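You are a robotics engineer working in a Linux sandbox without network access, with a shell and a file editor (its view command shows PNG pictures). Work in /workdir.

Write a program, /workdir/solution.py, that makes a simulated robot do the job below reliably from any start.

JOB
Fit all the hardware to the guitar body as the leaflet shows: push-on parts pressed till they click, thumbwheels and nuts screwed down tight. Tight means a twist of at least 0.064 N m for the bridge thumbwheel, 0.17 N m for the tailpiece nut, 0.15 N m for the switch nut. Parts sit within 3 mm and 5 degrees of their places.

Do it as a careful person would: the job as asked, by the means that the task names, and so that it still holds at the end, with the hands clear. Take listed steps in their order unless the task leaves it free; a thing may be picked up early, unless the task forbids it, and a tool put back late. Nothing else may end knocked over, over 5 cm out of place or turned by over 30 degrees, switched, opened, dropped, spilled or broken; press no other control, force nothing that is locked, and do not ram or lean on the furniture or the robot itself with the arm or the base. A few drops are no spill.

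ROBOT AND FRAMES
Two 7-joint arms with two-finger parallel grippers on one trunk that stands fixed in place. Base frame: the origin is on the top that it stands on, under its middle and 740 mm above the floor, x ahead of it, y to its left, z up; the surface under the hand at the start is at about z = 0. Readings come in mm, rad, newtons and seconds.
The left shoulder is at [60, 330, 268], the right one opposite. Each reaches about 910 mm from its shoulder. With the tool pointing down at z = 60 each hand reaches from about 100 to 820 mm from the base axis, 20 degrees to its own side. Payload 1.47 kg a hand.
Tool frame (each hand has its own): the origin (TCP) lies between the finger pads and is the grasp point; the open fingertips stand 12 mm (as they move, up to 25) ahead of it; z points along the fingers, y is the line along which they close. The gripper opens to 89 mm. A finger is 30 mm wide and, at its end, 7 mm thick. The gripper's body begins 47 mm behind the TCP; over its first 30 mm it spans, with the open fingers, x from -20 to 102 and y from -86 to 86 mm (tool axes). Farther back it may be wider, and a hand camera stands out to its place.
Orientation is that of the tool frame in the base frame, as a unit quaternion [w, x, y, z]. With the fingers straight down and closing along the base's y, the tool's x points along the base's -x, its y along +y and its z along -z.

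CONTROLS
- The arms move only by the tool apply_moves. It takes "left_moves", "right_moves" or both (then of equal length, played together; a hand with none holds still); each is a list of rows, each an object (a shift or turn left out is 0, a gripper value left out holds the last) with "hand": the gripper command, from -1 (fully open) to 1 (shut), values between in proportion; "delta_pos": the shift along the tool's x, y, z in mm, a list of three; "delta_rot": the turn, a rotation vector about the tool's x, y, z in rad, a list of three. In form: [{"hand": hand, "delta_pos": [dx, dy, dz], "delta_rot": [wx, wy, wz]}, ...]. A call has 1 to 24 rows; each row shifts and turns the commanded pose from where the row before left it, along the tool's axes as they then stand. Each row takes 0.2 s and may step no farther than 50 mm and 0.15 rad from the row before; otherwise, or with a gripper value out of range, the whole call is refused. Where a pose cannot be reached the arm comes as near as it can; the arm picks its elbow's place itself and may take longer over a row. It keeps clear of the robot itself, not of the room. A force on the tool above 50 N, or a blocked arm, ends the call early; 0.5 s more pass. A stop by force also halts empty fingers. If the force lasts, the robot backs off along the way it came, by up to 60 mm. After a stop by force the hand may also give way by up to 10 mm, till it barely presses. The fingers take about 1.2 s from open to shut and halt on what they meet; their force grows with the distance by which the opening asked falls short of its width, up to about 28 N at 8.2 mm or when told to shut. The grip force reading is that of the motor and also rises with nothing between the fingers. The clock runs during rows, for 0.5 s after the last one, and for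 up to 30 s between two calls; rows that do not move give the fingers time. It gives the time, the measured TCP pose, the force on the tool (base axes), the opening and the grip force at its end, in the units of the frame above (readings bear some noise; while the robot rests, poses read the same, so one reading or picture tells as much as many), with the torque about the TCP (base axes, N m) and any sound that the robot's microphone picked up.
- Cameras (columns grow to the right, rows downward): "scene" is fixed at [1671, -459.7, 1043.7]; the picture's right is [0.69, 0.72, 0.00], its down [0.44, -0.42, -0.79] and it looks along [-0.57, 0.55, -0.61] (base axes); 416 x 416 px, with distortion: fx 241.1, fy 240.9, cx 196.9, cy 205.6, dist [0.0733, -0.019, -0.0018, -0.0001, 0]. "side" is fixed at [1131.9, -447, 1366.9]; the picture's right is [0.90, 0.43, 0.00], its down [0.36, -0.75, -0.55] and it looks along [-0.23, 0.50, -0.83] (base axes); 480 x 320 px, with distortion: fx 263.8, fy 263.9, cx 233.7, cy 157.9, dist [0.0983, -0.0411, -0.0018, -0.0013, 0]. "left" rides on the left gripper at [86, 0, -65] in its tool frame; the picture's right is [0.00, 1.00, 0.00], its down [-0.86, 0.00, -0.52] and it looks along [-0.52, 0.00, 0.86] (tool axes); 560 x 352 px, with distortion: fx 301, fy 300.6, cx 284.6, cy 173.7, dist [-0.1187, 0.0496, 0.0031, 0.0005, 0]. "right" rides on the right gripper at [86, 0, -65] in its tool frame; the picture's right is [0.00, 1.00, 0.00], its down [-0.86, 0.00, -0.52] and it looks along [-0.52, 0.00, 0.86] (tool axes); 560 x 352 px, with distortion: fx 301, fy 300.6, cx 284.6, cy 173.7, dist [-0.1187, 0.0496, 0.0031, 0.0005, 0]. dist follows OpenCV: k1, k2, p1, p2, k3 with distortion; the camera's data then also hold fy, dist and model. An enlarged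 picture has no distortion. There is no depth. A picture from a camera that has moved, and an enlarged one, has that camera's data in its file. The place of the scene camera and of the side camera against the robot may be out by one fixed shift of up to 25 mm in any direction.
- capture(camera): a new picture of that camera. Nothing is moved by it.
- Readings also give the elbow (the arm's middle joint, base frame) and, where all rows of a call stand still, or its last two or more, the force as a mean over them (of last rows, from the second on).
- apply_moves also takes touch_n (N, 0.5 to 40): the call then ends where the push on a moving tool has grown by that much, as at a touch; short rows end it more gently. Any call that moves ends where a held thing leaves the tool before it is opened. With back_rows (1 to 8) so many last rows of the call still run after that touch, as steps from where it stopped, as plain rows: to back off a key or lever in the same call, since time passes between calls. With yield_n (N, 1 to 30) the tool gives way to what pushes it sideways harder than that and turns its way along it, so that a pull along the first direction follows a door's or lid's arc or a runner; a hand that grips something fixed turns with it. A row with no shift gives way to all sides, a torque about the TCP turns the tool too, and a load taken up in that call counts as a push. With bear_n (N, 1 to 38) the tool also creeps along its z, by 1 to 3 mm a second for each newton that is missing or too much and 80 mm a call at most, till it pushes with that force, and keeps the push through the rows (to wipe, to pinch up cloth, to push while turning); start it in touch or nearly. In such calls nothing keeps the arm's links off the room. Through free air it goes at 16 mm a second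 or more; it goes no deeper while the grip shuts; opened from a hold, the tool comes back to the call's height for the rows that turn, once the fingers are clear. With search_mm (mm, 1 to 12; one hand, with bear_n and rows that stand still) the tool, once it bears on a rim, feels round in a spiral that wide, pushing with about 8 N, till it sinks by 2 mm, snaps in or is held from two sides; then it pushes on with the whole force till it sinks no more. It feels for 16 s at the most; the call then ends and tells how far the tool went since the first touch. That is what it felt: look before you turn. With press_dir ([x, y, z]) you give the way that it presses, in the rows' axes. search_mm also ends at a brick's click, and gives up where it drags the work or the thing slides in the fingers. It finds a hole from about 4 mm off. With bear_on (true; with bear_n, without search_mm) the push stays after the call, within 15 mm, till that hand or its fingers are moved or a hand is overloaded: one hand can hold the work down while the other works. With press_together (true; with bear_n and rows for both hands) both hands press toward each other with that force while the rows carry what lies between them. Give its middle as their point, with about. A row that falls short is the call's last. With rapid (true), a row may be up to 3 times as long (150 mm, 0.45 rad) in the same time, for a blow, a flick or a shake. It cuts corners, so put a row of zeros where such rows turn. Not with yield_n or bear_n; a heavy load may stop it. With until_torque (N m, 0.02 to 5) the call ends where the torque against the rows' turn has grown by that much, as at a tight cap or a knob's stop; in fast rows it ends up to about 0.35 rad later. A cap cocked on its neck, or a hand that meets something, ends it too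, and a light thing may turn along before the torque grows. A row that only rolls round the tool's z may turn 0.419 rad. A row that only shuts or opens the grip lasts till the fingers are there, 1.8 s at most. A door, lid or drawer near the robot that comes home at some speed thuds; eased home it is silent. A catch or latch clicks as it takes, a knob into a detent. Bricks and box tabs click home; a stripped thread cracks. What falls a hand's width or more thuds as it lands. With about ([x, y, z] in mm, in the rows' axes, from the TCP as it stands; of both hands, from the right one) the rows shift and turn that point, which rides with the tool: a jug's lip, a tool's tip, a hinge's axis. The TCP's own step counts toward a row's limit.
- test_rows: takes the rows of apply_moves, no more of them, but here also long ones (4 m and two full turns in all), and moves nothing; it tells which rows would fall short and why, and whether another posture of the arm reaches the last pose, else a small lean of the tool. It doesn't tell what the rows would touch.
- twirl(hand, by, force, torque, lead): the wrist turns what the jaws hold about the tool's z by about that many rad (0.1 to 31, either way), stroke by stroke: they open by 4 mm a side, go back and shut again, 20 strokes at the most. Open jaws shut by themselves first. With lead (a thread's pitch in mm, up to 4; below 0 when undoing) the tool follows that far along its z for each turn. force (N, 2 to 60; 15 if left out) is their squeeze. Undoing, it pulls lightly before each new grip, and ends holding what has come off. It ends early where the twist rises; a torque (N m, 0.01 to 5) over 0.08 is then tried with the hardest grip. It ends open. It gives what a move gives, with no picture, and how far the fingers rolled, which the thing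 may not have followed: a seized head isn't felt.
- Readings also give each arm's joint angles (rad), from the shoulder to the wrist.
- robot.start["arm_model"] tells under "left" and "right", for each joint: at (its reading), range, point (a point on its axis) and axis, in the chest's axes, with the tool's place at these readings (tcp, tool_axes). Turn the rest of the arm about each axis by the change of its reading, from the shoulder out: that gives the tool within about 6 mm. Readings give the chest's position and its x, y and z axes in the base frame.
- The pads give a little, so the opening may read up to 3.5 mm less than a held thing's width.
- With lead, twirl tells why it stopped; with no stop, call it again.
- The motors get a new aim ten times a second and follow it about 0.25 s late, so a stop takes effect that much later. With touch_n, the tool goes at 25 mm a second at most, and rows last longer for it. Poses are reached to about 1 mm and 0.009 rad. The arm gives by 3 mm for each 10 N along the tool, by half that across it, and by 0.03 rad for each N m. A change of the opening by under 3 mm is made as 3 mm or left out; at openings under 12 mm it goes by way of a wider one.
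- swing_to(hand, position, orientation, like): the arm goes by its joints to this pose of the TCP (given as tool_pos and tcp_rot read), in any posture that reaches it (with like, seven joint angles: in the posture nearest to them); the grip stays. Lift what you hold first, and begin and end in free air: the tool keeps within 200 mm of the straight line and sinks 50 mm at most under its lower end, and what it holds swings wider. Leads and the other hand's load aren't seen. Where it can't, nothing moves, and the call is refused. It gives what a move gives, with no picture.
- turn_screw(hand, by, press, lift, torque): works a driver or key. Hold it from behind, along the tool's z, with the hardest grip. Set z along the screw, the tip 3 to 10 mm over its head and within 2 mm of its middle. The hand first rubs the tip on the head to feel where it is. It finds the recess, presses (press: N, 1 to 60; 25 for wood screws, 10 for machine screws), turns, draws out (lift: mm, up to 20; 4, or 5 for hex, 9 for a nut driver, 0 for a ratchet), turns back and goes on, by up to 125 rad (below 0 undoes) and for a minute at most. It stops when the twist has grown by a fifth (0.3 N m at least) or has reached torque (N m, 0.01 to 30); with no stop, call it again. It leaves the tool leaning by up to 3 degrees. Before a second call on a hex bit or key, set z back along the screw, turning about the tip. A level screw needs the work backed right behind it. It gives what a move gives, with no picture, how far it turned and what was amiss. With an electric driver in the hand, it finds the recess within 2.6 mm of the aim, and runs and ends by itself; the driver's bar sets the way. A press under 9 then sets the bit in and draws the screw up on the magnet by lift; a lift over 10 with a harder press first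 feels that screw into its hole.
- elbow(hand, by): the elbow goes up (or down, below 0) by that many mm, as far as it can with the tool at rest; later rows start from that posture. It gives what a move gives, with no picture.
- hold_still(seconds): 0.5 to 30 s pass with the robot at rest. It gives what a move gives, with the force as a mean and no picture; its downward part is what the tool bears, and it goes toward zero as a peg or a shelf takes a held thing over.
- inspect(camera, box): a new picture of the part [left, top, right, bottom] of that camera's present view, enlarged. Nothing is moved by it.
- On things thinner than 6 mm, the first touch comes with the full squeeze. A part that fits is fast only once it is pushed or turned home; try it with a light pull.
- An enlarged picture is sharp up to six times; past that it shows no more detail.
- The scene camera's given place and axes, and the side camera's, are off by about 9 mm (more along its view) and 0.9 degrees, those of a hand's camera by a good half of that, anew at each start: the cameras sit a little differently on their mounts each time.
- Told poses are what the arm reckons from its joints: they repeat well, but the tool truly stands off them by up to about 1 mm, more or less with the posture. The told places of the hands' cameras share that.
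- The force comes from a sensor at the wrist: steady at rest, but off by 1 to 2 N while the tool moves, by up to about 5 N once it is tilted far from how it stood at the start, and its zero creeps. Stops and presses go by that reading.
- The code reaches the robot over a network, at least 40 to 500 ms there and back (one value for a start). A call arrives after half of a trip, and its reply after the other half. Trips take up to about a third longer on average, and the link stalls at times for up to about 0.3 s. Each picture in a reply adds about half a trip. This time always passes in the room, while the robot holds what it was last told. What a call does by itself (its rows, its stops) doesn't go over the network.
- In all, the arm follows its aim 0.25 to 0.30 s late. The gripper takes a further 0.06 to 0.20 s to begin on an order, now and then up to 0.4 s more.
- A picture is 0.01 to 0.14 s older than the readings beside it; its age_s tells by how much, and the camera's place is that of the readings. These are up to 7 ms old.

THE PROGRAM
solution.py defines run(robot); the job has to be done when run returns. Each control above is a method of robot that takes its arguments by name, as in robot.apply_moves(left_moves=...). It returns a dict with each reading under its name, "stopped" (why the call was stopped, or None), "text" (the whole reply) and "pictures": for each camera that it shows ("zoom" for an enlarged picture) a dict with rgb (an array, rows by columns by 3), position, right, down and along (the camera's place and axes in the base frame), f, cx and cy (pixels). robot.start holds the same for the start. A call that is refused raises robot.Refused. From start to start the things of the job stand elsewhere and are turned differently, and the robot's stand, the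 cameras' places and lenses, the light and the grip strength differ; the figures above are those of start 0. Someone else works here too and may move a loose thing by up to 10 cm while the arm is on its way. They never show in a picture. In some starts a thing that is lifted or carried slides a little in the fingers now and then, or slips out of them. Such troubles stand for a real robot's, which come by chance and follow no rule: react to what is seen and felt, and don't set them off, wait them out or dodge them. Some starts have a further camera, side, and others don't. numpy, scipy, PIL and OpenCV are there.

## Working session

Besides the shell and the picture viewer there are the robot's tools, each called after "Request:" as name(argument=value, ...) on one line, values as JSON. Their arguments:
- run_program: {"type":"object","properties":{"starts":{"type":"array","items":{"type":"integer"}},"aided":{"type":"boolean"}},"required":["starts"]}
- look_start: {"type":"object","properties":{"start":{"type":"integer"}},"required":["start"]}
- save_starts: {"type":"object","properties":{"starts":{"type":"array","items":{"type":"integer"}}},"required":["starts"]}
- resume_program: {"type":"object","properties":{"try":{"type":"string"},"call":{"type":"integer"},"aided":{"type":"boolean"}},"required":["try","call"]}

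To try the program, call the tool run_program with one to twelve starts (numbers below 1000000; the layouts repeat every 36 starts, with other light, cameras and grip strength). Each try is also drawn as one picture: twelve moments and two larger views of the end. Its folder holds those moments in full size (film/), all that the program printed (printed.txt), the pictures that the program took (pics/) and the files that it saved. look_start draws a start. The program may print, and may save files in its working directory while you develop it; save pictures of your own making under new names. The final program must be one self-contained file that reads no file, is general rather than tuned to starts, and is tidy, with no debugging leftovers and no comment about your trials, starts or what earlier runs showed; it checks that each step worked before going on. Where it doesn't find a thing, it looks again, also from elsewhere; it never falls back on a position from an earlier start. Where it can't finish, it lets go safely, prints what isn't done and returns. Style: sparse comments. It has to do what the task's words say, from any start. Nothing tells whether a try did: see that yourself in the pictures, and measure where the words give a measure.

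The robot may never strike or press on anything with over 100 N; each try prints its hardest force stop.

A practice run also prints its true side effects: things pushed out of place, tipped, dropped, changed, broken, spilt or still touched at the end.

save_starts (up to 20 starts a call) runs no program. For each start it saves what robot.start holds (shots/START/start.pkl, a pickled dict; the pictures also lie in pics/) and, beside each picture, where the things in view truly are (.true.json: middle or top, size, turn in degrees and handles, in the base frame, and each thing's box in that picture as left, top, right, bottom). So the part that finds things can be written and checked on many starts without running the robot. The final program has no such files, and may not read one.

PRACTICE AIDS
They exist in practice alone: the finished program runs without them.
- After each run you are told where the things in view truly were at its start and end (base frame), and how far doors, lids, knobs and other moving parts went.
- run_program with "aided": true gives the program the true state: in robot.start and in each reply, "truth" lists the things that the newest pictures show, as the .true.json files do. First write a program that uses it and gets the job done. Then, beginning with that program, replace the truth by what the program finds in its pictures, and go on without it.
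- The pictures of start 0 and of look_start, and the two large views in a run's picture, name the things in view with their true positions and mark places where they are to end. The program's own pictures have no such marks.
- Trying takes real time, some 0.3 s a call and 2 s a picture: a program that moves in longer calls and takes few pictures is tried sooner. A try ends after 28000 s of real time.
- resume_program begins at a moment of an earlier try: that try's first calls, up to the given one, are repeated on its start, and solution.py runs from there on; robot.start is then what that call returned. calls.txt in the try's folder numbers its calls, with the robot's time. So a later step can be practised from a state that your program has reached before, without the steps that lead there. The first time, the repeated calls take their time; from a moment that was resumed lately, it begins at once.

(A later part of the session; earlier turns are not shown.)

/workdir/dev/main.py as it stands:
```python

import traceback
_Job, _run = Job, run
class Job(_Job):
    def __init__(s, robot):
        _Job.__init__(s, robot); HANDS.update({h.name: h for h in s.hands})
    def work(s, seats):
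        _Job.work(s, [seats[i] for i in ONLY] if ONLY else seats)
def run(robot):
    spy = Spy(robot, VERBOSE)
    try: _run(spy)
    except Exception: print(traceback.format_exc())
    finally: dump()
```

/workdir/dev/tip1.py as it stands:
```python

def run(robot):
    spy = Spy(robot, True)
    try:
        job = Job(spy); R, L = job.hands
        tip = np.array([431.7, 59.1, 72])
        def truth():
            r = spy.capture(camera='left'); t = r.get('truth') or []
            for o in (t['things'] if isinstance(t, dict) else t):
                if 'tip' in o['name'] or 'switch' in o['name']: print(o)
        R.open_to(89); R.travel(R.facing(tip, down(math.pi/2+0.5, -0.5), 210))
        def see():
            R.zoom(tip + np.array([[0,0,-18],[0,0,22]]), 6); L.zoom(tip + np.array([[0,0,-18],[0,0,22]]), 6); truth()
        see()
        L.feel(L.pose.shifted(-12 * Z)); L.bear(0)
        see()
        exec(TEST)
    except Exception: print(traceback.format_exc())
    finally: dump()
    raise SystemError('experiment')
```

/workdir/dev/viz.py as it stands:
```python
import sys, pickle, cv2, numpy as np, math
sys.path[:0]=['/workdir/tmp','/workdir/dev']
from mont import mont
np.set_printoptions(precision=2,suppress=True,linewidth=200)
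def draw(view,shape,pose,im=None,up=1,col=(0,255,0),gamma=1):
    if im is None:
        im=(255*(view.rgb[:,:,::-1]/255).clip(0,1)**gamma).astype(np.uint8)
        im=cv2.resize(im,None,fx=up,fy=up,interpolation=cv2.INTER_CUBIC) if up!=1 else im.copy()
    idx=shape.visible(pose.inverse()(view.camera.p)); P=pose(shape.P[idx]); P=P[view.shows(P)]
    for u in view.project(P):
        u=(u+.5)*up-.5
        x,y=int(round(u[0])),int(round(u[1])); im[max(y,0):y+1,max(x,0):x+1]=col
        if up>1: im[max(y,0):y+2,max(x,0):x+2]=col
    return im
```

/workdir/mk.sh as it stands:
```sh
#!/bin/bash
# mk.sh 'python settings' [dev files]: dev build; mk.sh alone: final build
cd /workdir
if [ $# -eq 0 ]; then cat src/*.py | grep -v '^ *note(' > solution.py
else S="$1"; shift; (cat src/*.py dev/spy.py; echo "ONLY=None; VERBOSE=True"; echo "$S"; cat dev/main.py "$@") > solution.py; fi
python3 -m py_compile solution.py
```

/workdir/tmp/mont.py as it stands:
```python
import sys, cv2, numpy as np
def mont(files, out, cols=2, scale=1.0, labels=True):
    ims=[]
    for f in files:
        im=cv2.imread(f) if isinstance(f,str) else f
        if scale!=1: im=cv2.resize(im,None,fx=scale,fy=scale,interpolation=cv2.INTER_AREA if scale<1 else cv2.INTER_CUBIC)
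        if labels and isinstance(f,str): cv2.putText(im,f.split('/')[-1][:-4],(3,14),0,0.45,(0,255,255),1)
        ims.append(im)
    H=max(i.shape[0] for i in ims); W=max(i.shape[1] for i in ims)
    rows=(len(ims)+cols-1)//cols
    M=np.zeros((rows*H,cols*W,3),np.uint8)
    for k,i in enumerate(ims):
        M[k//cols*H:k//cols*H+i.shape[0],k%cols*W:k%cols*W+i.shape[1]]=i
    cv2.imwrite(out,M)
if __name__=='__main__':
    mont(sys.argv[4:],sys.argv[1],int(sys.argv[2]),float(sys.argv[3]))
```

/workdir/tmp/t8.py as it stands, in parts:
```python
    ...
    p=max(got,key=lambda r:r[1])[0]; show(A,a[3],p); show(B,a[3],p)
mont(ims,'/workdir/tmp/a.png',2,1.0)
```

Request:
run_program(starts=[280,281,282,283,284,285,286,287,288,289,290,291])

```text
start 280: the program ran to its end; ended at 2179 s after 1049 calls; force stops 0; side effects: none; picture: runs/040_start280/film.png
truly, at the start (base frame, mm): guitar body middle [534.0, -69.0, 35.0], turned 93.0 degrees; saddle bridge middle [371.0, 214.0, 13.0], turned -159.0 degrees; tailpiece middle [438.0, 327.0, 15.0], turned 90.0 degrees; switch washer middle [520.0, 205.0, 19.0], turned 90.0 degrees; black pickup middle [641.0, -367.0, 22.0], turned 179.0 degrees; pickup ring middle [512.0, -369.0, 12.0], turned 87.0 degrees; cream pickup middle [613.0, -461.0, 22.0], turned 82.0 degrees; pickup ring middle [512.0, -461.0, 12.0], turned 92.0 degrees; bridge thumbwheel middle [519.0, 238.0, 12.0], turned 56.0 degrees; tailpiece nut middle [464.0, 205.0, 16.0], turned 90.0 degrees; bridge thumbwheel middle [520.0, 323.0, 12.0], turned 90.0 degrees; tailpiece nut middle [464.0, 261.0, 16.0], turned 90.0 degrees; volume knob middle [593.0, 200.0, 17.0], turned -62.0 degrees; volume knob middle [557.0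, 427.0, 9.0], turned 165.0 degrees; tone knob middle [389.0, 401.0, 9.0], turned 67.0 degrees; tone knob middle [625.0, 320.0, 17.0], turned 36.0 degrees
truly, at the end (base frame, mm): guitar body middle [533.0, -69.0, 35.0], turned 93.0 degrees; saddle bridge middle [535.0, -145.0, 59.0], turned -87.0 degrees; tailpiece middle [537.0, -193.0, 49.0], turned -88.0 degrees; switch washer middle [437.0, 54.0, 43.0], turned 90.0 degrees; black pickup middle [529.0, -1.0, 40.0], turned -88.0 degrees; pickup ring middle [533.0, -95.0, 46.0], turned 93.0 degrees; cream pickup middle [533.0, -96.0, 40.0], turned 93.0 degrees; pickup ring middle [529.0, -1.0, 46.0], turned 92.0 degrees; bridge thumbwheel middle [572.0, -143.0, 47.0], turned 98.0 degrees; tailpiece nut middle [497.0, -195.0, 63.0], turned 105.0 degrees; bridge thumbwheel middle [498.0, -146.0, 47.0], turned 40.0 degrees; tailpiece nut middle [578.0, -191.0, 63.0], turned 45.0 degrees; volume knob middle [623.0, -165.0, 55.0], turned -42.0 degrees; volume knob middle [657.0, -135.0, 55.0], turned -176.0 degrees; tone knob middle [659.0, -195.0, 55.0], turned 67.0 degrees; tone knob middle [621.0, -223.0, 55.0], turned -80.0 degrees
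All the hardware is fitted.

start 281: the program ran to its end; ended at 2287 s after 1026 calls; force stops 0; side effects: none; picture: runs/040_start281/film.png
truly, at the start (base frame, mm): guitar body middle [530.0, 26.0, 35.0], turned 88.0 degrees; saddle bridge middle [368.0, 321.0, 14.0], turned 55.0 degrees; tailpiece middle [438.0, 427.0, 15.0], turned 90.0 degrees; switch washer middle [520.0, 305.0, 19.0], turned 90.0 degrees; black pickup middle [614.0, -264.0, 22.0], turned 100.0 degrees; pickup ring middle [513.0, -271.0, 12.0], turned 91.0 degrees; cream pickup middle [620.0, -356.0, 22.0], turned 86.0 degrees; pickup ring middle [492.0, -411.0, 12.0], turned 33.0 degrees; bridge thumbwheel middle [520.0, 365.0, 12.0], turned 90.0 degrees; tailpiece nut middle [464.0, 305.0, 16.0], turned 90.0 degrees; bridge thumbwheel middle [520.0, 423.0, 12.0], turned 90.0 degrees; tailpiece nut middle [434.0, 379.0, 16.0], turned 166.0 degrees; volume knob middle [439.0, 507.0, 9.0], turned 8.0 degrees; volume knob middle [514.0, 502.0, 9.0], turned -122.0 degrees; tone knob middle [598.0, 496.0, 9.0], turned 140.0 degrees; tone knob middle [393.0, 497.0, 9.0], turned 27.0 degrees
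truly, at the end (base frame, mm): guitar body middle [529.0, 26.0, 35.0], turned 88.0 degrees; saddle bridge middle [526.0, -49.0, 59.0], turned 88.0 degrees; tailpiece middle [524.0, -98.0, 49.0], turned 88.0 degrees; switch washer middle [442.0, 158.0, 43.0], turned 148.0 degrees; black pickup middle [531.0, 94.0, 40.0], turned 88.0 degrees; pickup ring middle [531.0, 95.0, 46.0], turned 88.0 degrees; cream pickup middle [528.0, 1.0, 40.0], turned 88.0 degrees; pickup ring middle [528.0, 1.0, 46.0], turned 88.0 degrees; volume knob middle [439.0, 507.0, 9.0], turned 8.0 degrees; tone knob middle [393.0, 497.0, 9.0], turned 27.0 degrees; switch nut middle [443.0, 158.0, 48.0], turned -77.0 degrees; pickguard middle [614.0, 86.0, 52.0], turned 88.0 degrees; fittings board middle [520.0, 365.0, 12.0], turned 90.0 degrees; pickup board middle [528.0, -316.0, 9.0], turned 93.0 degrees
Trying again: something is in the way of the fingers at the switch tip.
Trying again: the switch tip is not on its place.
Trying again: the switch tip is not on its place.
Stopping: no loose switch tip is to be seen.
Not done: switch tip not fitted; black knob not fitted; black knob not fitted; orange knob not fitted; orange knob not fitted.

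start 282: the program ran to its end; ended at 1860 s after 902 calls; force stops 0; side effects: none; picture: runs/040_start282/film.png
truly, at the start (base frame, mm): guitar body middle [523.0, -86.0, 35.0], turned 90.0 degrees; saddle bridge middle [403.0, 193.0, 16.0], turned -43.0 degrees; tailpiece middle [438.0, 327.0, 15.0], turned 90.0 degrees; switch washer middle [520.0, 205.0, 19.0], turned 90.0 degrees; black pickup middle [618.0, -350.0, 22.0], turned -12.0 degrees; pickup ring middle [523.0, -362.0, 12.0], turned 87.0 degrees; cream pickup middle [624.0, -454.0, 22.0], turned 82.0 degrees; pickup ring middle [504.0, -494.0, 12.0], turned -88.0 degrees; bridge thumbwheel middle [520.0, 265.0, 12.0], turned 90.0 degrees; tailpiece nut middle [464.0, 205.0, 16.0], turned 90.0 degrees; bridge thumbwheel middle [520.0, 323.0, 12.0], turned 90.0 degrees; tailpiece nut middle [464.0, 261.0, 16.0], turned 90.0 degrees; volume knob middle [622.0, 225.0, 17.0], turned -28.0 degrees; volume knob middle [476.0, 404.0, 9.0], turned 89.0 degrees; tone knob middle [420.0, 427.0, 9.0], turned 44.0 degrees; tone knob middle [608.0, 275.0, 17.0], turned -18.0 degrees
truly, at the end (base frame, mm): guitar body middle [522.0, -86.0, 35.0], turned 90.0 degrees; saddle bridge middle [520.0, -162.0, 59.0], turned 90.0 degrees; tailpiece middle [521.0, -210.0, 49.0], turned -90.0 degrees; switch washer middle [431.0, 43.0, 43.0], turned 134.0 degrees; black pickup middle [521.0, -18.0, 40.0], turned -90.0 degrees; pickup ring middle [521.0, -112.0, 46.0], turned 90.0 degrees; cream pickup middle [521.0, -112.0, 40.0], turned 90.0 degrees; pickup ring middle [521.0, -18.0, 46.0], turned -91.0 degrees; bridge thumbwheel middle [558.0, -162.0, 47.0], turned 39.0 degrees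; tailpiece nut middle [480.0, -209.0, 63.0], turned 23.0 degrees; bridge thumbwheel middle [484.0, -161.0, 47.0], turned 51.0 degrees; tailpiece nut middle [562.0, -210.0, 63.0], turned 55.0 degrees; volume knob middle [608.0, -186.0, 55.0], turned -55.0 degrees; volume knob middle [643.0, -158.0, 55.0], turned -60.0 degrees; tone knob middle [642.0, -218.0, 55.0], turned -12.0 degrees; tone knob middle [602.0, -244.0, 55.0], turned -78.0 degrees
All the hardware is fitted.

start 283: the program ran to its end; ended at 1900 s after 848 calls; force stops 0; side effects: none; picture: runs/040_start283/film.png
truly, at the start (base frame, mm): guitar body middle [509.0, -22.0, 35.0], turned 89.0 degrees; saddle bridge middle [373.0, 306.0, 15.0], turned 93.0 degrees; tailpiece middle [438.0, 377.0, 15.0], turned 90.0 degrees; switch washer middle [520.0, 255.0, 19.0], turned 90.0 degrees; black pickup middle [613.0, -319.0, 22.0], turned 96.0 degrees; pickup ring middle [512.0, -319.0, 12.0], turned 87.0 degrees; cream pickup middle [613.0, -411.0, 22.0], turned 82.0 degrees; pickup ring middle [479.0, -421.0, 12.0], turned -80.0 degrees; bridge thumbwheel middle [520.0, 315.0, 12.0], turned 90.0 degrees; tailpiece nut middle [464.0, 255.0, 16.0], turned 90.0 degrees; bridge thumbwheel middle [520.0, 373.0, 12.0], turned 90.0 degrees; tailpiece nut middle [474.0, 338.0, 16.0], turned 97.0 degrees; volume knob middle [632.0, 452.0, 9.0], turned -13.0 degrees; volume knob middle [385.0, 462.0, 9.0], turned 151.0 degrees; tone knob middle [493.0, 475.0, 9.0], turned -92.0 degrees; tone knob middle [572.0, 365.0, 17.0], turned -117.0 degrees
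truly, at the end (base frame, mm): guitar body middle [508.0, -21.0, 35.0], turned 89.0 degrees; saddle bridge middle [507.0, -98.0, 59.0], turned 89.0 degrees; tailpiece middle [504.0, -144.0, 49.0], turned 89.0 degrees; switch washer middle [419.0, 109.0, 43.0], turned 133.0 degrees; black pickup middle [509.0, 46.0, 40.0], turned 89.0 degrees; pickup ring middle [509.0, 47.0, 46.0], turned 89.0 degrees; cream pickup middle [507.0, -47.0, 40.0], turned 89.0 degrees; pickup ring middle [507.0, -47.0, 46.0], turned -91.0 degrees; tailpiece nut middle [546.0, -146.0, 63.0], turned 8.0 degrees; bridge thumbwheel middle [469.0, -96.0, 47.0], turned 48.0 degrees; tailpiece nut middle [464.0, -144.0, 63.0], turned 49.0 degrees; volume knob middle [628.0, -95.0, 55.0], turned -148.0 degrees; tone knob middle [626.0, -155.0, 55.0], turned 164.0 degrees; tone knob middle [587.0, -181.0, 55.0], turned 152.0 degrees; switch nut middle [420.0, 109.0, 48.0], turned -49.0 degrees; switch tip middle [420.0, 109.0, 70.0], turned 82.0 degrees
All the hardware is fitted.

start 284: the program ran to its end; ended at 2195 s after 879 calls; force stops 0; side effects: none; picture: runs/040_start284/film.png
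truly, at the start (base frame, mm): guitar body middle [525.0, 21.0, 35.0], turned 85.0 degrees; saddle bridge middle [402.0, 363.0, 16.0], turned 61.0 degrees; tailpiece middle [438.0, 427.0, 15.0], turned 90.0 degrees; switch washer middle [520.0, 305.0, 19.0], turned 90.0 degrees; black pickup middle [613.0, -269.0, 22.0], turned 96.0 degrees; pickup ring middle [512.0, -269.0, 12.0], turned 87.0 degrees; cream pickup middle [613.0, -361.0, 22.0], turned 82.0 degrees; pickup ring middle [512.0, -361.0, 12.0], turned 92.0 degrees; bridge thumbwheel middle [529.0, 357.0, 12.0], turned 148.0 degrees; tailpiece nut middle [464.0, 305.0, 16.0], turned 90.0 degrees; bridge thumbwheel middle [520.0, 423.0, 12.0], turned 90.0 degrees; tailpiece nut middle [481.0, 386.0, 16.0], turned -176.0 degrees; volume knob middle [597.0, 459.0, 17.0], turned 39.0 degrees; volume knob middle [443.0, 508.0, 9.0], turned 113.0 degrees; tone knob middle [630.0, 365.0, 17.0], turned 90.0 degrees; tone knob middle [533.0, 522.0, 9.0], turned 122.0 degrees
truly, at the end (base frame, mm): guitar body middle [524.0, 22.0, 35.0], turned 85.0 degrees; saddle bridge middle [516.0, -54.0, 59.0], turned 85.0 degrees; tailpiece middle [511.0, -102.0, 49.0], turned 85.0 degrees; switch washer middle [445.0, 159.0, 43.0], turned 145.0 degrees; black pickup middle [530.0, 90.0, 40.0], turned 84.0 degrees; pickup ring middle [530.0, 90.0, 46.0], turned 85.0 degrees; cream pickup middle [521.0, -3.0, 40.0], turned 84.0 degrees; pickup ring middle [521.0, -3.0, 46.0], turned 85.0 degrees; bridge thumbwheel middle [479.0, -50.0, 47.0], turned 74.0 degrees; tailpiece nut middle [553.0, -105.0, 63.0], turned 35.0 degrees; bridge thumbwheel middle [553.0, -57.0, 47.0], turned 68.0 degrees; tailpiece nut middle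 [471.0, -97.0, 63.0], turned 157.0 degrees; volume knob middle [601.0, -85.0, 55.0], turned 0.0 degrees; volume knob middle [638.0, -61.0, 55.0], turned -27.0 degrees; tone knob middle [590.0, -143.0, 55.0], turned 50.0 degrees; tone knob middle [631.0, -121.0, 55.0], turned -25.0 degrees
Trying again: the tailpiece was not gripped.
All the hardware is fitted.

start 285: the program ran to its end; ended at 2039 s after 896 calls; force stops 0; side effects: none; picture: runs/040_start285/film.png
truly, at the start (base frame, mm): guitar body middle [525.0, -65.0, 35.0], turned 89.0 degrees; saddle bridge middle [367.0, 197.0, 14.0], turned -123.0 degrees; tailpiece middle [438.0, 327.0, 15.0], turned 90.0 degrees; switch washer middle [520.0, 205.0, 19.0], turned 90.0 degrees; black pickup middle [660.0, -355.0, 22.0], turned 4.0 degrees; pickup ring middle [515.0, -366.0, 12.0], turned 87.0 degrees; cream pickup middle [616.0, -457.0, 22.0], turned 82.0 degrees; pickup ring middle [501.0, -496.0, 12.0], turned 8.0 degrees; bridge thumbwheel middle [484.0, 215.0, 12.0], turned -1.0 degrees; tailpiece nut middle [441.0, 222.0, 16.0], turned -2.0 degrees; bridge thumbwheel middle [520.0, 323.0, 12.0], turned 90.0 degrees; tailpiece nut middle [464.0, 261.0, 16.0], turned 90.0 degrees; volume knob middle [547.0, 414.0, 9.0], turned -161.0 degrees; volume knob middle [618.0, 339.0, 17.0], turned -161.0 degrees; tone knob middle [424.0, 418.0, 9.0], turned 129.0 degrees; tone knob middle [637.0, 239.0, 17.0], turned 107.0 degrees
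truly, at the end (base frame, mm): guitar body middle [524.0, -66.0, 35.0], turned 89.0 degrees; saddle bridge middle [521.0, -141.0, 59.0], turned 89.0 degrees; tailpiece middle [522.0, -189.0, 49.0], turned -91.0 degrees; switch washer middle [436.0, 64.0, 43.0], turned 132.0 degrees; black pickup middle [524.0, 3.0, 40.0], turned 89.0 degrees; pickup ring middle [523.0, -91.0, 46.0], turned 89.0 degrees; cream pickup middle [523.0, -92.0, 40.0], turned 89.0 degrees; pickup ring middle [524.0, 3.0, 46.0], turned 89.0 degrees; bridge thumbwheel middle [559.0, -142.0, 47.0], turned -11.0 degrees; tailpiece nut middle [562.0, -190.0, 63.0], turned -51.0 degrees; bridge thumbwheel middle [485.0, -141.0, 47.0], turned 54.0 degrees; tailpiece nut middle [480.0, -189.0, 63.0], turned -8.0 degrees; volume knob middle [644.0, -139.0, 55.0], turned 166.0 degrees; volume knob middle [608.0, -167.0, 55.0], turned 46.0 degrees; tone knob middle [642.0, -199.0, 55.0], turned 97.0 degrees; tone knob middle [602.0, -225.0, 55.0], turned 33.0 degrees
Trying again: the left hand was stopped on its way (stopped in row 7 (left hand): the held thing left the tool; the commanded pose is now the measured one).
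All the hardware is fitted.

start 286: the program ran to its end; ended at 1760 s after 831 calls; force stops 0; side effects: none; picture: runs/040_start286/film.png
truly, at the start (base frame, mm): guitar body middle [529.0, 44.0, 35.0], turned 90.0 degrees; saddle bridge middle [392.0, 327.0, 16.0], turned -71.0 degrees; tailpiece middle [438.0, 427.0, 15.0], turned 90.0 degrees; switch washer middle [520.0, 305.0, 19.0], turned 90.0 degrees; black pickup middle [618.0, -233.0, 22.0], turned -77.0 degrees; pickup ring middle [512.0, -269.0, 12.0], turned 87.0 degrees; cream pickup middle [613.0, -361.0, 22.0], turned 82.0 degrees; pickup ring middle [488.0, -387.0, 12.0], turned -136.0 degrees; bridge thumbwheel middle [518.0, 339.0, 12.0], turned 178.0 degrees; tailpiece nut middle [464.0, 305.0, 16.0], turned 90.0 degrees; bridge thumbwheel middle [520.0, 423.0, 12.0], turned 90.0 degrees; tailpiece nut middle [464.0, 361.0, 16.0], turned 90.0 degrees; volume knob middle [630.0, 305.0, 17.0], turned 90.0 degrees; volume knob middle [420.0, 483.0, 9.0], turned -14.0 degrees; tone knob middle [589.0, 508.0, 9.0], turned -116.0 degrees; tone knob middle [465.0, 523.0, 9.0], turned -20.0 degrees
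truly, at the end (base frame, mm): guitar body middle [528.0, 45.0, 35.0], turned 90.0 degrees; saddle bridge middle [527.0, -31.0, 59.0], turned -90.0 degrees; tailpiece middle [527.0, -78.0, 49.0], turned 90.0 degrees; switch washer middle [437.0, 174.0, 43.0], turned 135.0 degrees; black pickup middle [527.0, 114.0, 40.0], turned -90.0 degrees; pickup ring middle [527.0, 114.0, 46.0], turned 90.0 degrees; cream pickup middle [527.0, 20.0, 40.0], turned 90.0 degrees; pickup ring middle [527.0, 20.0, 46.0], turned -90.0 degrees; bridge thumbwheel middle [490.0, -30.0, 47.0], turned 51.0 degrees; tailpiece nut middle [486.0, -78.0, 63.0], turned 97.0 degrees; tailpiece nut middle [568.0, -79.0, 63.0], turned 39.0 degrees; volume knob middle [649.0, -27.0, 55.0], turned 45.0 degrees; volume knob middle [614.0, -55.0, 55.0], turned -150.0 degrees; tone knob middle [609.0, -113.0, 55.0], turned -110.0 degrees; tone knob middle [648.0, -87.0, 55.0], turned -4.0 degrees; switch nut middle [438.0, 174.0, 48.0], turned 97.0 degrees
Trying again: something is in the way of the fingers at the tailpiece.
All the hardware is fitted.

start 287: the program ran to its end; ended at 2131 s after 904 calls; force stops 0; side effects: none; picture: runs/040_start287/film.png
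truly, at the start (base frame, mm): guitar body middle [533.0, 20.0, 35.0], turned 92.0 degrees; saddle bridge middle [412.0, 298.0, 16.0], turned -174.0 degrees; tailpiece middle [438.0, 427.0, 15.0], turned 90.0 degrees; switch washer middle [520.0, 305.0, 19.0], turned 90.0 degrees; black pickup middle [615.0, -270.0, 22.0], turned 98.0 degrees; pickup ring middle [514.0, -273.0, 12.0], turned 89.0 degrees; cream pickup middle [618.0, -362.0, 22.0], turned 84.0 degrees; pickup ring middle [517.0, -365.0, 12.0], turned 94.0 degrees; bridge thumbwheel middle [506.0, 347.0, 12.0], turned -119.0 degrees; tailpiece nut middle [464.0, 305.0, 16.0], turned 90.0 degrees; bridge thumbwheel middle [520.0, 423.0, 12.0], turned 90.0 degrees; tailpiece nut middle [464.0, 361.0, 16.0], turned 90.0 degrees; volume knob middle [630.0, 305.0, 17.0], turned 90.0 degrees; volume knob middle [618.0, 435.0, 17.0], turned -19.0 degrees; tone knob middle [600.0, 359.0, 17.0], turned -25.0 degrees; tone knob middle [575.0, 305.0, 17.0], turned 90.0 degrees
truly, at the end (base frame, mm): guitar body middle [532.0, 21.0, 35.0], turned 91.0 degrees; saddle bridge middle [532.0, -55.0, 59.0], turned -89.0 degrees; tailpiece middle [534.0, -103.0, 49.0], turned 92.0 degrees; switch washer middle [437.0, 148.0, 43.0], turned 136.0 degrees; black pickup middle [529.0, 89.0, 40.0], turned 91.0 degrees; pickup ring middle [529.0, 90.0, 46.0], turned 91.0 degrees; cream pickup middle [531.0, -4.0, 40.0], turned 91.0 degrees; pickup ring middle [531.0, -4.0, 46.0], turned 91.0 degrees; bridge thumbwheel middle [495.0, -55.0, 47.0], turned -94.0 degrees; tailpiece nut middle [492.0, -103.0, 63.0], turned 99.0 degrees; tailpiece nut middle [574.0, -101.0, 63.0], turned 73.0 degrees; volume knob middle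 [654.0, -47.0, 55.0], turned 32.0 degrees; volume knob middle [620.0, -76.0, 55.0], turned -165.0 degrees; tone knob middle [616.0, -134.0, 55.0], turned -84.0 degrees; tone knob middle [655.0, -108.0, 55.0], turned 116.0 degrees; switch nut middle [438.0, 147.0, 48.0], turned -172.0 degrees
Trying again: the tailpiece was not gripped.
Trying again: the left hand was stopped on its way (stopped in row 4 (left hand): the held thing left the tool; the commanded pose is now the measured one).
All the hardware is fitted.

start 288: the program ran to its end; ended at 1963 s after 971 calls; force stops 0; side effects: none; picture: runs/040_start288/film.png
truly, at the start (base frame, mm): guitar body middle [539.0, -35.0, 35.0], turned 93.0 degrees; saddle bridge middle [337.0, 300.0, 7.0], turned -180.0 degrees; tailpiece middle [438.0, 377.0, 15.0], turned 90.0 degrees; switch washer middle [520.0, 255.0, 19.0], turned 90.0 degrees; black pickup middle [659.0, -312.0, 22.0], turned -19.0 degrees; pickup ring middle [512.0, -319.0, 12.0], turned 87.0 degrees; cream pickup middle [613.0, -411.0, 22.0], turned 82.0 degrees; pickup ring middle [498.0, -441.0, 12.0], turned -167.0 degrees; bridge thumbwheel middle [520.0, 315.0, 12.0], turned 90.0 degrees; tailpiece nut middle [420.0, 266.0, 16.0], turned 131.0 degrees; bridge thumbwheel middle [534.0, 379.0, 12.0], turned 34.0 degrees; tailpiece nut middle [463.0, 264.0, 16.0], turned -105.0 degrees; volume knob middle [583.0, 264.0, 17.0], turned -42.0 degrees; volume knob middle [398.0, 461.0, 9.0], turned 62.0 degrees; tone knob middle [616.0, 346.0, 17.0], turned -65.0 degrees; tone knob middle [609.0, 473.0, 9.0], turned -96.0 degrees
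truly, at the end (base frame, mm): guitar body middle [537.0, -35.0, 35.0], turned 92.0 degrees; saddle bridge middle [540.0, -111.0, 59.0], turned 93.0 degrees; tailpiece middle [541.0, -159.0, 49.0], turned -88.0 degrees; switch washer middle [442.0, 90.0, 43.0], turned 134.0 degrees; black pickup middle [533.0, 33.0, 40.0], turned -88.0 degrees; pickup ring middle [534.0, 33.0, 46.0], turned 92.0 degrees; cream pickup middle [537.0, -61.0, 40.0], turned 92.0 degrees; pickup ring middle [537.0, -61.0, 46.0], turned -89.0 degrees; bridge thumbwheel middle [576.0, -109.0, 47.0], turned 34.0 degrees; tailpiece nut middle [582.0, -157.0, 63.0], turned 69.0 degrees; bridge thumbwheel middle [502.0, -112.0, 47.0], turned 19.0 degrees; volume knob middle [661.0, -102.0, 55.0], turned -98.0 degrees; volume knob middle [627.0, -131.0, 55.0], turned 56.0 degrees; tone knob middle [625.0, -189.0, 55.0], turned -137.0 degrees; tone knob middle [663.0, -162.0, 55.0], turned 112.0 degrees; switch nut middle [441.0, 89.0, 48.0], turned -22.0 degrees
Trying again: the left hand was stopped on its way (stopped in row 3 (left hand): the held thing left the tool; the commanded pose is now the measured one).
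All the hardware is fitted.

start 289: the program ran to its end; ended at 1727 s after 814 calls; force stops 0; side effects: none; picture: runs/040_start289/film.png
truly, at the start (base frame, mm): guitar body middle [504.0, 33.0, 35.0], turned 93.0 degrees; saddle bridge middle [352.0, 361.0, 8.0], turned -173.0 degrees; tailpiece middle [438.0, 427.0, 15.0], turned 90.0 degrees; switch washer middle [520.0, 305.0, 19.0], turned 90.0 degrees; black pickup middle [613.0, -269.0, 22.0], turned 96.0 degrees; pickup ring middle [516.0, -228.0, 12.0], turned 93.0 degrees; cream pickup middle [613.0, -361.0, 22.0], turned 82.0 degrees; pickup ring middle [493.0, -421.0, 11.0], turned -161.0 degrees; bridge thumbwheel middle [539.0, 378.0, 12.0], turned -135.0 degrees; tailpiece nut middle [464.0, 305.0, 16.0], turned 90.0 degrees; bridge thumbwheel middle [520.0, 423.0, 12.0], turned 90.0 degrees; tailpiece nut middle [465.0, 345.0, 16.0], turned 73.0 degrees; volume knob middle [635.0, 315.0, 17.0], turned -39.0 degrees; volume knob middle [628.0, 496.0, 9.0], turned -100.0 degrees; tone knob middle [597.0, 370.0, 17.0], turned 107.0 degrees; tone knob middle [557.0, 504.0, 9.0], turned 114.0 degrees
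truly, at the end (base frame, mm): guitar body middle [504.0, 33.0, 35.0], turned 93.0 degrees; saddle bridge middle [507.0, -43.0, 59.0], turned -87.0 degrees; tailpiece middle [509.0, -90.0, 49.0], turned 93.0 degrees; switch washer middle [406.0, 156.0, 43.0], turned 137.0 degrees; black pickup middle [499.0, 102.0, 40.0], turned 93.0 degrees; pickup ring middle [499.0, 102.0, 46.0], turned 93.0 degrees; cream pickup middle [504.0, 7.0, 40.0], turned 93.0 degrees; pickup ring middle [504.0, 8.0, 46.0], turned -88.0 degrees; bridge thumbwheel middle [470.0, -44.0, 47.0], turned 179.0 degrees; tailpiece nut middle [551.0, -88.0, 63.0], turned 36.0 degrees; volume knob middle [629.0, -32.0, 55.0], turned -91.0 degrees; volume knob middle [595.0, -62.0, 55.0], turned 143.0 degrees; tone knob middle [593.0, -120.0, 55.0], turned 16.0 degrees; tone knob middle [631.0, -92.0, 55.0], turned -44.0 degrees; switch nut middle [406.0, 157.0, 48.0], turned -19.0 degrees; switch tip middle [406.0, 157.0, 70.0], turned 78.0 degrees
All the hardware is fitted.

start 290: the program ran to its end; ended at 1878 s after 892 calls; force stops 0; side effects: none; picture: runs/040_start290/film.png
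truly, at the start (base frame, mm): guitar body middle [508.0, 23.0, 35.0], turned 88.0 degrees; saddle bridge middle [383.0, 300.0, 16.0], turned 49.0 degrees; tailpiece middle [438.0, 427.0, 15.0], turned 90.0 degrees; switch washer middle [520.0, 305.0, 19.0], turned 90.0 degrees; black pickup middle [619.0, -248.0, 22.0], turned 164.0 degrees; pickup ring middle [512.0, -269.0, 12.0], turned 87.0 degrees; cream pickup middle [613.0, -361.0, 22.0], turned 82.0 degrees; pickup ring middle [500.0, -425.0, 10.0], turned -141.0 degrees; bridge thumbwheel middle [520.0, 365.0, 12.0], turned 90.0 degrees; tailpiece nut middle [464.0, 305.0, 16.0], turned 90.0 degrees; bridge thumbwheel middle [520.0, 423.0, 12.0], turned 90.0 degrees; tailpiece nut middle [441.0, 365.0, 16.0], turned -172.0 degrees; volume knob middle [630.0, 305.0, 17.0], turned 90.0 degrees; volume knob middle [634.0, 489.0, 9.0], turned 4.0 degrees; tone knob middle [491.0, 508.0, 9.0], turned 136.0 degrees; tone knob middle [617.0, 380.0, 17.0], turned -62.0 degrees
truly, at the end (base frame, mm): guitar body middle [507.0, 23.0, 35.0], turned 88.0 degrees; saddle bridge middle [504.0, -53.0, 59.0], turned 88.0 degrees; tailpiece middle [502.0, -101.0, 49.0], turned 88.0 degrees; switch washer middle [420.0, 155.0, 43.0], turned 133.0 degrees; black pickup middle [508.0, 91.0, 40.0], turned 88.0 degrees; pickup ring middle [505.0, -3.0, 46.0], turned 88.0 degrees; cream pickup middle [505.0, -3.0, 40.0], turned 88.0 degrees; pickup ring middle [509.0, 91.0, 47.0], turned -93.0 degrees; bridge thumbwheel middle [466.0, -51.0, 47.0], turned 47.0 degrees; bridge thumbwheel middle [540.0, -54.0, 47.0], turned 68.0 degrees; tailpiece nut middle [542.0, -102.0, 63.0], turned 139.0 degrees; volume knob middle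 [625.0, -53.0, 55.0], turned 20.0 degrees; tone knob middle [622.0, -113.0, 55.0], turned -30.0 degrees; tone knob middle [582.0, -138.0, 55.0], turned -65.0 degrees; switch nut middle [421.0, 154.0, 48.0], turned 150.0 degrees; switch tip middle [421.0, 154.0, 70.0], turned 71.0 degrees
Trying again: the left hand was stopped on its way (stopped in row 3 (left hand): the held thing left the tool; the commanded pose is now the measured one).
Trying again: the left hand was stopped on its way (stopped in row 9 (left hand): the held thing left the tool; the commanded pose is now the measured one).
All the hardware is fitted.

start 291: the program ran to its end; ended at 3843 s after 2201 calls; force stops 0; side effects: none; picture: runs/040_start291/film.png
truly, at the start (base frame, mm): guitar body middle [517.0, 27.0, 35.0], turned 94.0 degrees; saddle bridge middle [354.0, 343.0, 12.0], turned 116.0 degrees; tailpiece middle [438.0, 427.0, 15.0], turned 90.0 degrees; switch washer middle [520.0, 305.0, 19.0], turned 90.0 degrees; black pickup middle [658.0, -259.0, 22.0], turned -157.0 degrees; pickup ring middle [517.0, -271.0, 12.0], turned 87.0 degrees; cream pickup middle [619.0, -362.0, 22.0], turned 82.0 degrees; pickup ring middle [517.0, -412.0, 12.0], turned -140.0 degrees; bridge thumbwheel middle [531.0, 358.0, 12.0], turned 144.0 degrees; tailpiece nut middle [464.0, 305.0, 16.0], turned 90.0 degrees; bridge thumbwheel middle [526.0, 407.0, 12.0], turned 97.0 degrees; tailpiece nut middle [464.0, 361.0, 16.0], turned 90.0 degrees; volume knob middle [590.0, 517.0, 9.0], turned 180.0 degrees; volume knob middle [638.0, 406.0, 17.0], turned -5.0 degrees; tone knob middle [571.0, 309.0, 17.0], turned 73.0 degrees; tone knob middle [634.0, 301.0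, 17.0], turned -6.0 degrees
truly, at the end (base frame, mm): guitar body middle [517.0, 28.0, 35.0], turned 94.0 degrees; saddle bridge middle [520.0, -48.0, 59.0], turned 94.0 degrees; tailpiece middle [524.0, -95.0, 49.0], turned 94.0 degrees; switch washer middle [417.0, 150.0, 43.0], turned 108.0 degrees; black pickup middle [511.0, 96.0, 40.0], turned -86.0 degrees; pickup ring middle [518.0, 2.0, 46.0], turned 94.0 degrees; cream pickup middle [518.0, 2.0, 40.0], turned 94.0 degrees; pickup ring middle [511.0, 96.0, 46.0], turned -86.0 degrees; bridge thumbwheel middle [484.0, -50.0, 47.0], turned 113.0 degrees; tailpiece nut middle [483.0, -98.0, 63.0], turned 45.0 degrees; bridge thumbwheel middle [558.0, -45.0, 47.0], turned -14.0 degrees; tailpiece nut middle [565.0, -93.0, 63.0], turned 35.0 degrees; volume knob middle [538.0, -66.0, 53.0], turned 87.0 degrees; volume knob middle [609.0, -66.0, 55.0], turned 16.0 degrees; tone knob middle [608.0, -124.0, 55.0], turned 11.0 degrees; tone knob middle [645.0, -96.0, 55.0], turned -50.0 degrees
Trying again: the left hand was stopped on its way (stopped in row 8 (left hand): the held thing left the tool; the commanded pose is now the measured one).
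Trying again: the orange knob does not go onto its post.
Trying again: the orange knob does not go onto its post.
Trying again: the orange knob is not on its place.
Trying again: something is in the way of the fingers at the orange knob.
Trying again: something is in the way of the fingers at the orange knob.
Trying again: something is in the way of the fingers at the orange knob.
Trying again: something is in the way of the fingers at the orange knob.
Trying again: something is in the way of the fingers at the orange knob.
Trying again: something is in the way of the fingers at the orange knob.
Trying again: something is in the way of the fingers at the orange knob.
Trying again: something is in the way of the fingers at the orange knob.
Trying again: something is in the way of the fingers at the orange knob.
Trying again: something is in the way of the fingers at the orange knob.
Trying again: something is in the way of the fingers at the orange knob.
Trying again: something is in the way of the fingers at the orange knob.
Trying again: something is in the way of the fingers at the orange knob.
Trying again: something is in the way of the fingers at the orange knob.
Stopping: the orange knob could not be fitted.
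Not done: orange knob not fitted.
```

```bash
cd /workdir; ls runs/040_start281 runs/040_start281/film; ls runs/040_start281/pics | wc -l; ls runs/040_start281/pics | tail -150 | grep png | tr '\n' ' '; echo; cat runs/040_start281/printed.txt; sed -n '1,5p' runs/040_start281/calls.txt
```

```text
runs/040_start281:
calls.txt
film
film.png
pics
printed.txt
solution.py

runs/040_start281/film:
00_0s.png
01_33s.png
02_57s.png
03_126s.png
04_254s.png
05_421s.png
06_631s.png
07_957s.png
08_1351s.png
09_1842s.png
10_2045s.png
11_2287s.png
462
825_left.png 828_zoom.png 831_zoom.png 832_zoom.png 836_zoom.png 840_zoom.png 843_zoom.png 844_zoom.png 846_zoom.png 850_zoom.png 854_zoom.png 855_zoom.png 857_zoom.png 861_zoom.png 865_zoom.png 869_zoom.png 872_zoom.png 875_right.png 877_zoom.png 878_zoom.png 880_zoom.png 881_zoom.png 883_zoom.png 884_zoom.png 886_zoom.png 887_zoom.png 890_zoom.png 891_zoom.png 893_zoom.png 894_zoom.png 896_zoom.png 900_zoom.png 904_zoom.png 906_zoom.png 908_zoom.png 911_zoom.png 913_zoom.png 915_zoom.png 918_zoom.png 920_right.png 922_zoom.png 923_zoom.png 926_zoom.png 927_zoom.png 929_zoom.png 930_zoom.png 932_zoom.png 933_zoom.png 936_zoom.png 937_zoom.png 939_zoom.png 940_zoom.png 942_zoom.png 946_zoom.png 949_zoom.png 953_zoom.png 956_zoom.png 959_zoom.png 963_zoom.png 967_zoom.png 971_zoom.png 975_right.png 978_zoom.png 979_zoom.png 981_zoom.png 982_zoom.png 984_zoom.png 985_zoom.png 987_zoom.png 988_zoom.png 992_zoom.png 993_zoom.png 995_zoom.png 996_zoom.png 999_zoom.png 
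Trying again: something is in the way of the fingers at the switch tip.
Trying again: the switch tip is not on its place.
Trying again: the switch tip is not on its place.
Stopping: no loose switch tip is to be seen.
Not done: switch tip not fitted; black knob not fitted; black knob not fitted; orange knob not fitted; orange knob not fitted.
1 0.1 s capture
2 0.3 s capture
3 4.3 s swing_to
4 7.8 s swing_to
5 8.0 s capture
```

```bash
cd /workdir; cat runs/040_start291/printed.txt | cut -c1-150; ls runs/040_start291/pics | grep png | sed 's/_.*//' | tr '\n' ' ' | cut -c1-2500; grep -n "twirl" runs/040_start281/calls.txt runs/040_start291/calls.txt | cut -d: -f3-
```

```text
Trying again: the left hand was stopped on its way (stopped in row 8 (left hand): the held thing left the tool; the commanded pose is now the measured
Trying again: the orange knob does not go onto its post.
Trying again: the orange knob does not go onto its post.
Trying again: the orange knob is not on its place.
Trying again: something is in the way of the fingers at the orange knob.
Trying again: something is in the way of the fingers at the orange knob.
Trying again: something is in the way of the fingers at the orange knob.
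Trying again: something is in the way of the fingers at the orange knob.
Trying again: something is in the way of the fingers at the orange knob.
Trying again: something is in the way of the fingers at the orange knob.
Trying again: something is in the way of the fingers at the orange knob.
Trying again: something is in the way of the fingers at the orange knob.
Trying again: something is in the way of the fingers at the orange knob.
Trying again: something is in the way of the fingers at the orange knob.
Trying again: something is in the way of the fingers at the orange knob.
Trying again: something is in the way of the fingers at the orange knob.
Trying again: something is in the way of the fingers at the orange knob.
Trying again: something is in the way of the fingers at the orange knob.
Stopping: the orange knob could not be fitted.
Not done: orange knob not fitted.
000 000 000 000 001 002 006 008 011 013 016 018 022 024 027 029 030 033 034 036 037 040 041 045 047 049 052 054 058 060 063 065 066 069 070 073 077 087 088 1001 1010 1019 1021 1022 1024 1025 1028 1029 1032 1036 1044 104 1054 1058 1065 1066 107 112 1150 1151 121 1227 1228 122 1231 1232 1310 1318 1322 1330 1331 135 1408 1409 148 1492 1493 152 156 1582 1583 165 1663 166 1671 1675 1682 1683 173 1759 1762 1766 1774 1782 1786 178 1796 1804 1808 1816 1817 182 1841 1844 1846 1847 1849 1850 1852 1853 1855 1856 1859 185 1860 1862 1863 1866 1870 1889 1893 189 1910 1914 1933 1937 1955 1959 1978 1982 1985 1987 1989 198 1991 1993 1995 1997 1998 199 2000 2001 2003 2004 2006 2007 2010 2011 2013 2014 2018 2022 2041 2045 2062 2066 2083 2087 2104 2108 2128 2130 2132 2134 2136 2139 2142 2144 2145 2147 2148 214 2150 2151 2154 2155 2158 2159 2161 2162 2165 2167 2169 2172 2176 2180 2198 2202 2221 2225 2242 2246 228 232 236 244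 256 260 267 268 288 293 297 305 306 313 317 321 330 331 353 356 361 369 370 393 397 401 409 410 428 431 436 444 445 463 466 470 479 480 494 511 515 519 527 528 542 545 549 553 558 562 566 570 575 580 584 588 590 592 593 595 596 598 599 601 602 605 606 608 609 613 617 622 625 629 634 637 641 644 648 652 656 661 664 668 672 676 681 684 688 693 697 699 700 702 703 705 706 708 709 712 713 716 717 719 723 726 730 735 738 742 746 751 754 759 768 769 786 789 793 801 809 813 823 824 843 846 850 858 867 871 878 879 915 919 923 931 941 945 952 953 974 978 982 992 994 995 997 
84 214.4 s twirl
121 337.7 s twirl
199 504.3 s twirl
200 565.5 s twirl
201 599.4 s twirl
260 744.5 s twirl
261 805.0 s twirl
262 861.4 s twirl
551 1350.8 s twirl
552 1412.9 s twirl
553 1447.7 s twirl
83 205.2 s twirl
122 329.0 s twirl
193 482.9 s twirl
194 544.3 s twirl
195 578.8 s twirl
249 711.6 s twirl
250 771.2 s twirl
251 796.2 s twirl
733 1561.1 s twirl
734 1622.9 s twirl
735 1657.9 s twirl
```

```bash
cd /workdir; cat > fp.py <<'E'
#!/usr/bin/env python3
# fp.py RUN cols scale a-b ... : pictures that a final build took
import sys, glob, cv2, numpy as np
sys.path[:0]=['/workdir/dev','/workdir/tmp']
from viz import mont
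fs={int(f.split('/')[-1].split('_')[0]):f for f in glob.glob(f'/workdir/runs/{sys.argv[1]}/pics/*.png')}
ims=[]
for a in sys.argv[4:]:
    lo,hi=(map(int,a.split('-')) if '-' in a else (int(a),int(a)))
    for n in sorted(fs):
        if lo<=n<=hi:
            im=(255*(cv2.imread(fs[n])/255)**.7).astype(np.uint8); im=cv2.resize(im,(560,352)); cv2.putText(im,str(n),(3,22),0,.8,(0,255,255),2); ims.append(im)
mont(ims,'/workdir/tmp/a.png',int(sys.argv[2]),float(sys.argv[3]))
E
chmod +x fp.py; ./fp.py 040_start281 5 0.56 556-830; sed -n '590,830p' runs/040_start281/calls.txt | awk '{printf "%s:%s ", $1, substr($4,1,2)}'
```

```text
590:ap 591:ap 592:ap 593:ap 594:ap 595:sw 596:in 597:ap 598:sw 599:ap 600:in 601:ap 602:ap 603:ap 604:ap 605:ap 606:ap 607:ap 608:ap 609:ap 610:ap 611:ca 612:in 613:ap 614:ap 615:ap 616:ap 617:ap 618:ap 619:ap 620:ap 621:ap 622:ap 623:ap 624:ap 625:ap 626:ap 627:ap 628:ap 629:ap 630:ap 631:ap 632:ap 633:ap 634:ap 635:ap 636:ap 637:ap 638:ap 639:ap 640:ap 641:ap 642:ap 643:ap 644:ap 645:ap 646:ap 647:ap 648:ap 649:ap 650:ap 651:ap 652:ap 653:ap 654:ap 655:ap 656:ap 657:ap 658:ap 659:ap 660:ap 661:ap 662:ap 663:ap 664:ap 665:ap 666:ap 667:ap 668:ap 669:ap 670:ap 671:ap 672:ap 673:ap 674:ap 675:ap 676:ap 677:ap 678:ap 679:ap 680:ap 681:ap 682:ap 683:ap 684:ap 685:ca 686:in 687:ap 688:ap 689:ap 690:ap 691:ap 692:ap 693:ap 694:ap 695:ap 696:ap 697:ap 698:ap 699:ap 700:ap 701:ap 702:ap 703:ap 704:ap 705:ap 706:ap 707:ap 708:ap 709:ap 710:ap 711:ap 712:ap 713:ap 714:ap 715:ap 716:ap 717:ap 718:ap 719:ca 720:ap 721:sw 722:in 723:sw 724:sw 725:in 726:in 727:sw 728:sw 729:in 730:ap 731:sw 732:ap 733:in 734:ap 735:ap 736:ap 737:ap 738:ap 739:ap 740:ca 741:ap 742:ap 743:ap 744:ap 745:ap 746:ap 747:sw 748:in 749:ap 750:sw 751:ap 752:in 753:ap 754:ap 755:ap 756:ap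 757:ap 758:ap 759:ap 760:ap 761:ap 762:ap 763:ca 764:in 765:ap 766:ap 767:ap 768:ap 769:ap 770:ap 771:ap 772:ap 773:ap 774:ap 775:ap 776:ap 777:ap 778:ca 779:ap 780:sw 781:in 782:sw 783:sw 784:in 785:in 786:sw 787:sw 788:in 789:ap 790:sw 791:ap 792:in 793:ap 794:sw 795:in 796:in 797:sw 798:in 799:ap 800:sw 801:ap 802:in 803:ap 804:sw 805:sw 806:in 807:in 808:sw 809:in 810:ap 811:sw 812:ap 813:in 814:ap 815:sw 816:in 817:ap 818:sw 819:ap 820:in 821:ap 822:ap 823:in 824:ap 825:sw 826:ca 827:sw 828:in 829:in 830:sw 
```

View /workdir/tmp/a.png

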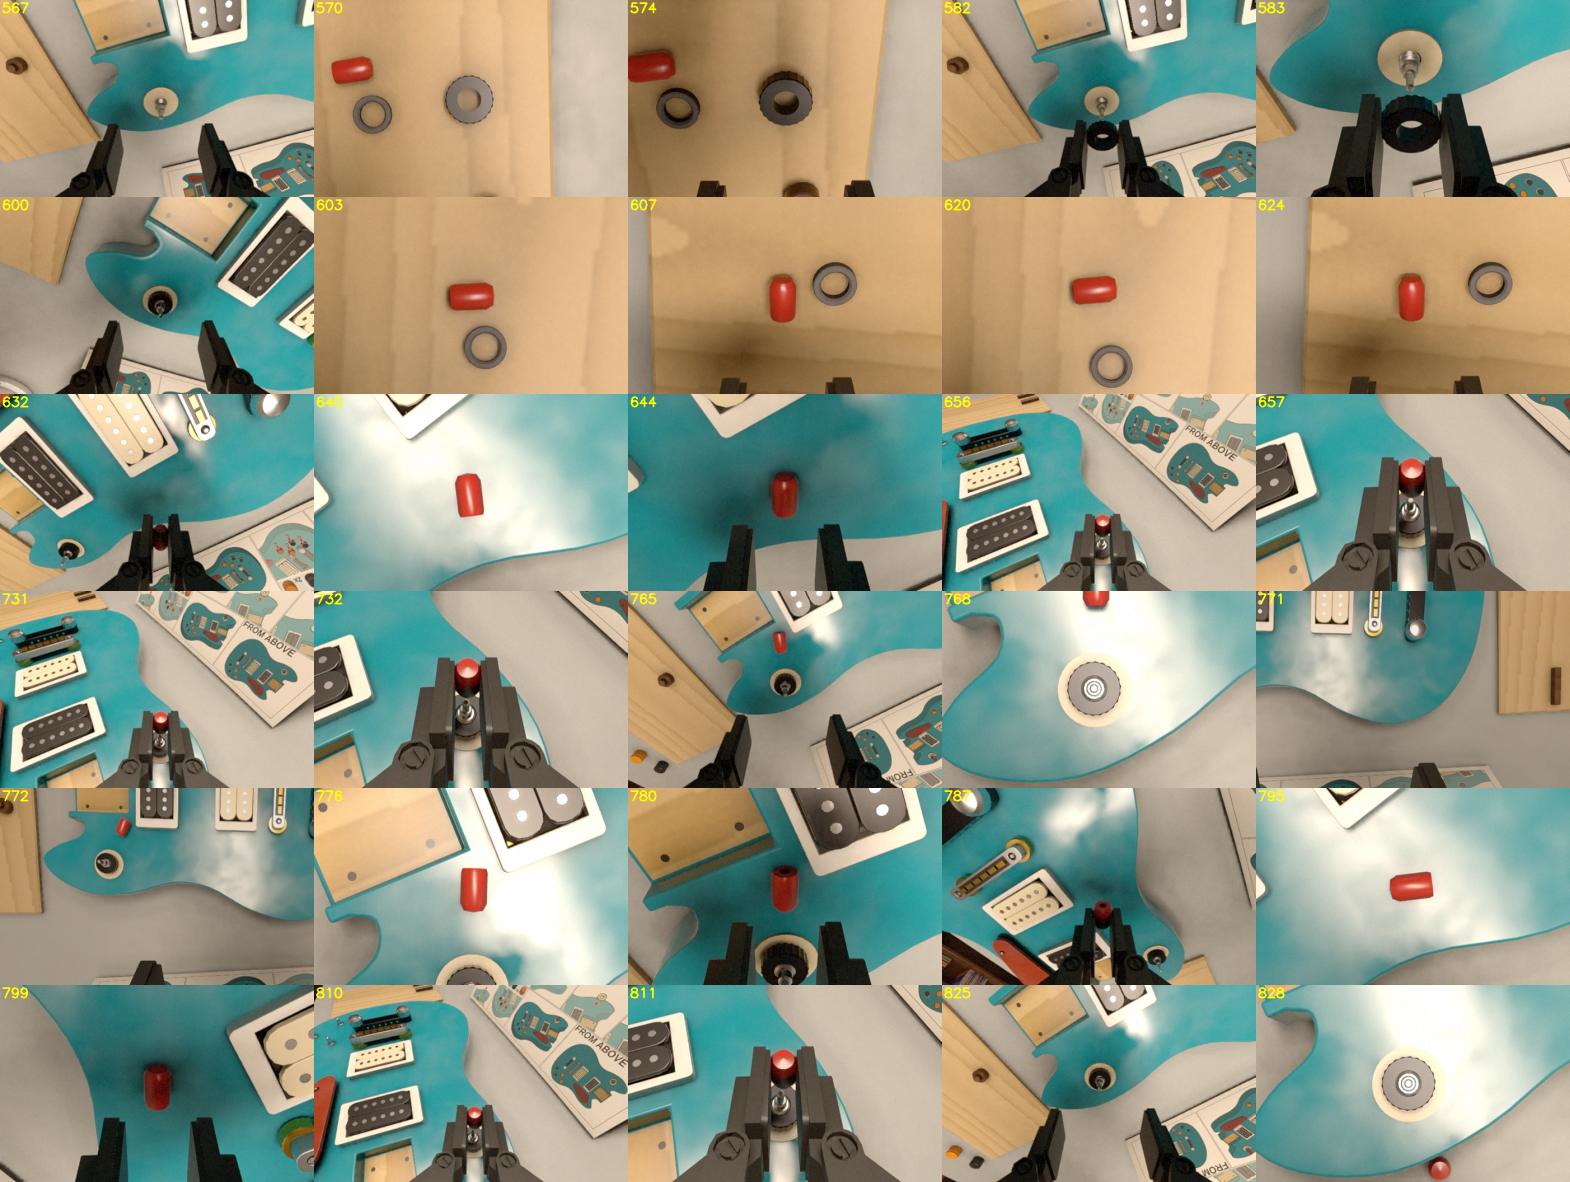

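```bash
cd /workdir; ./mk.sh 'TEST="""
for f in (6, 13, 20, 27, 34, 40):
    L.bear(f)
    print("F", f, L.pose.p, L.force, L.heard)
    if f in (13,27) or L.heard: see()
    if L.heard: break
L.bear(0)
see()
L.open_to(L.width+7)
L.rise(50)
see()
"""' dev/tip1.py; ./fp.py 040_start291 6 0.47 953-1070 1150 1227 1310-1331 1663-1683 1759-1817; cp tmp/a.png tmp/b.png
```

```text
(no output)
```

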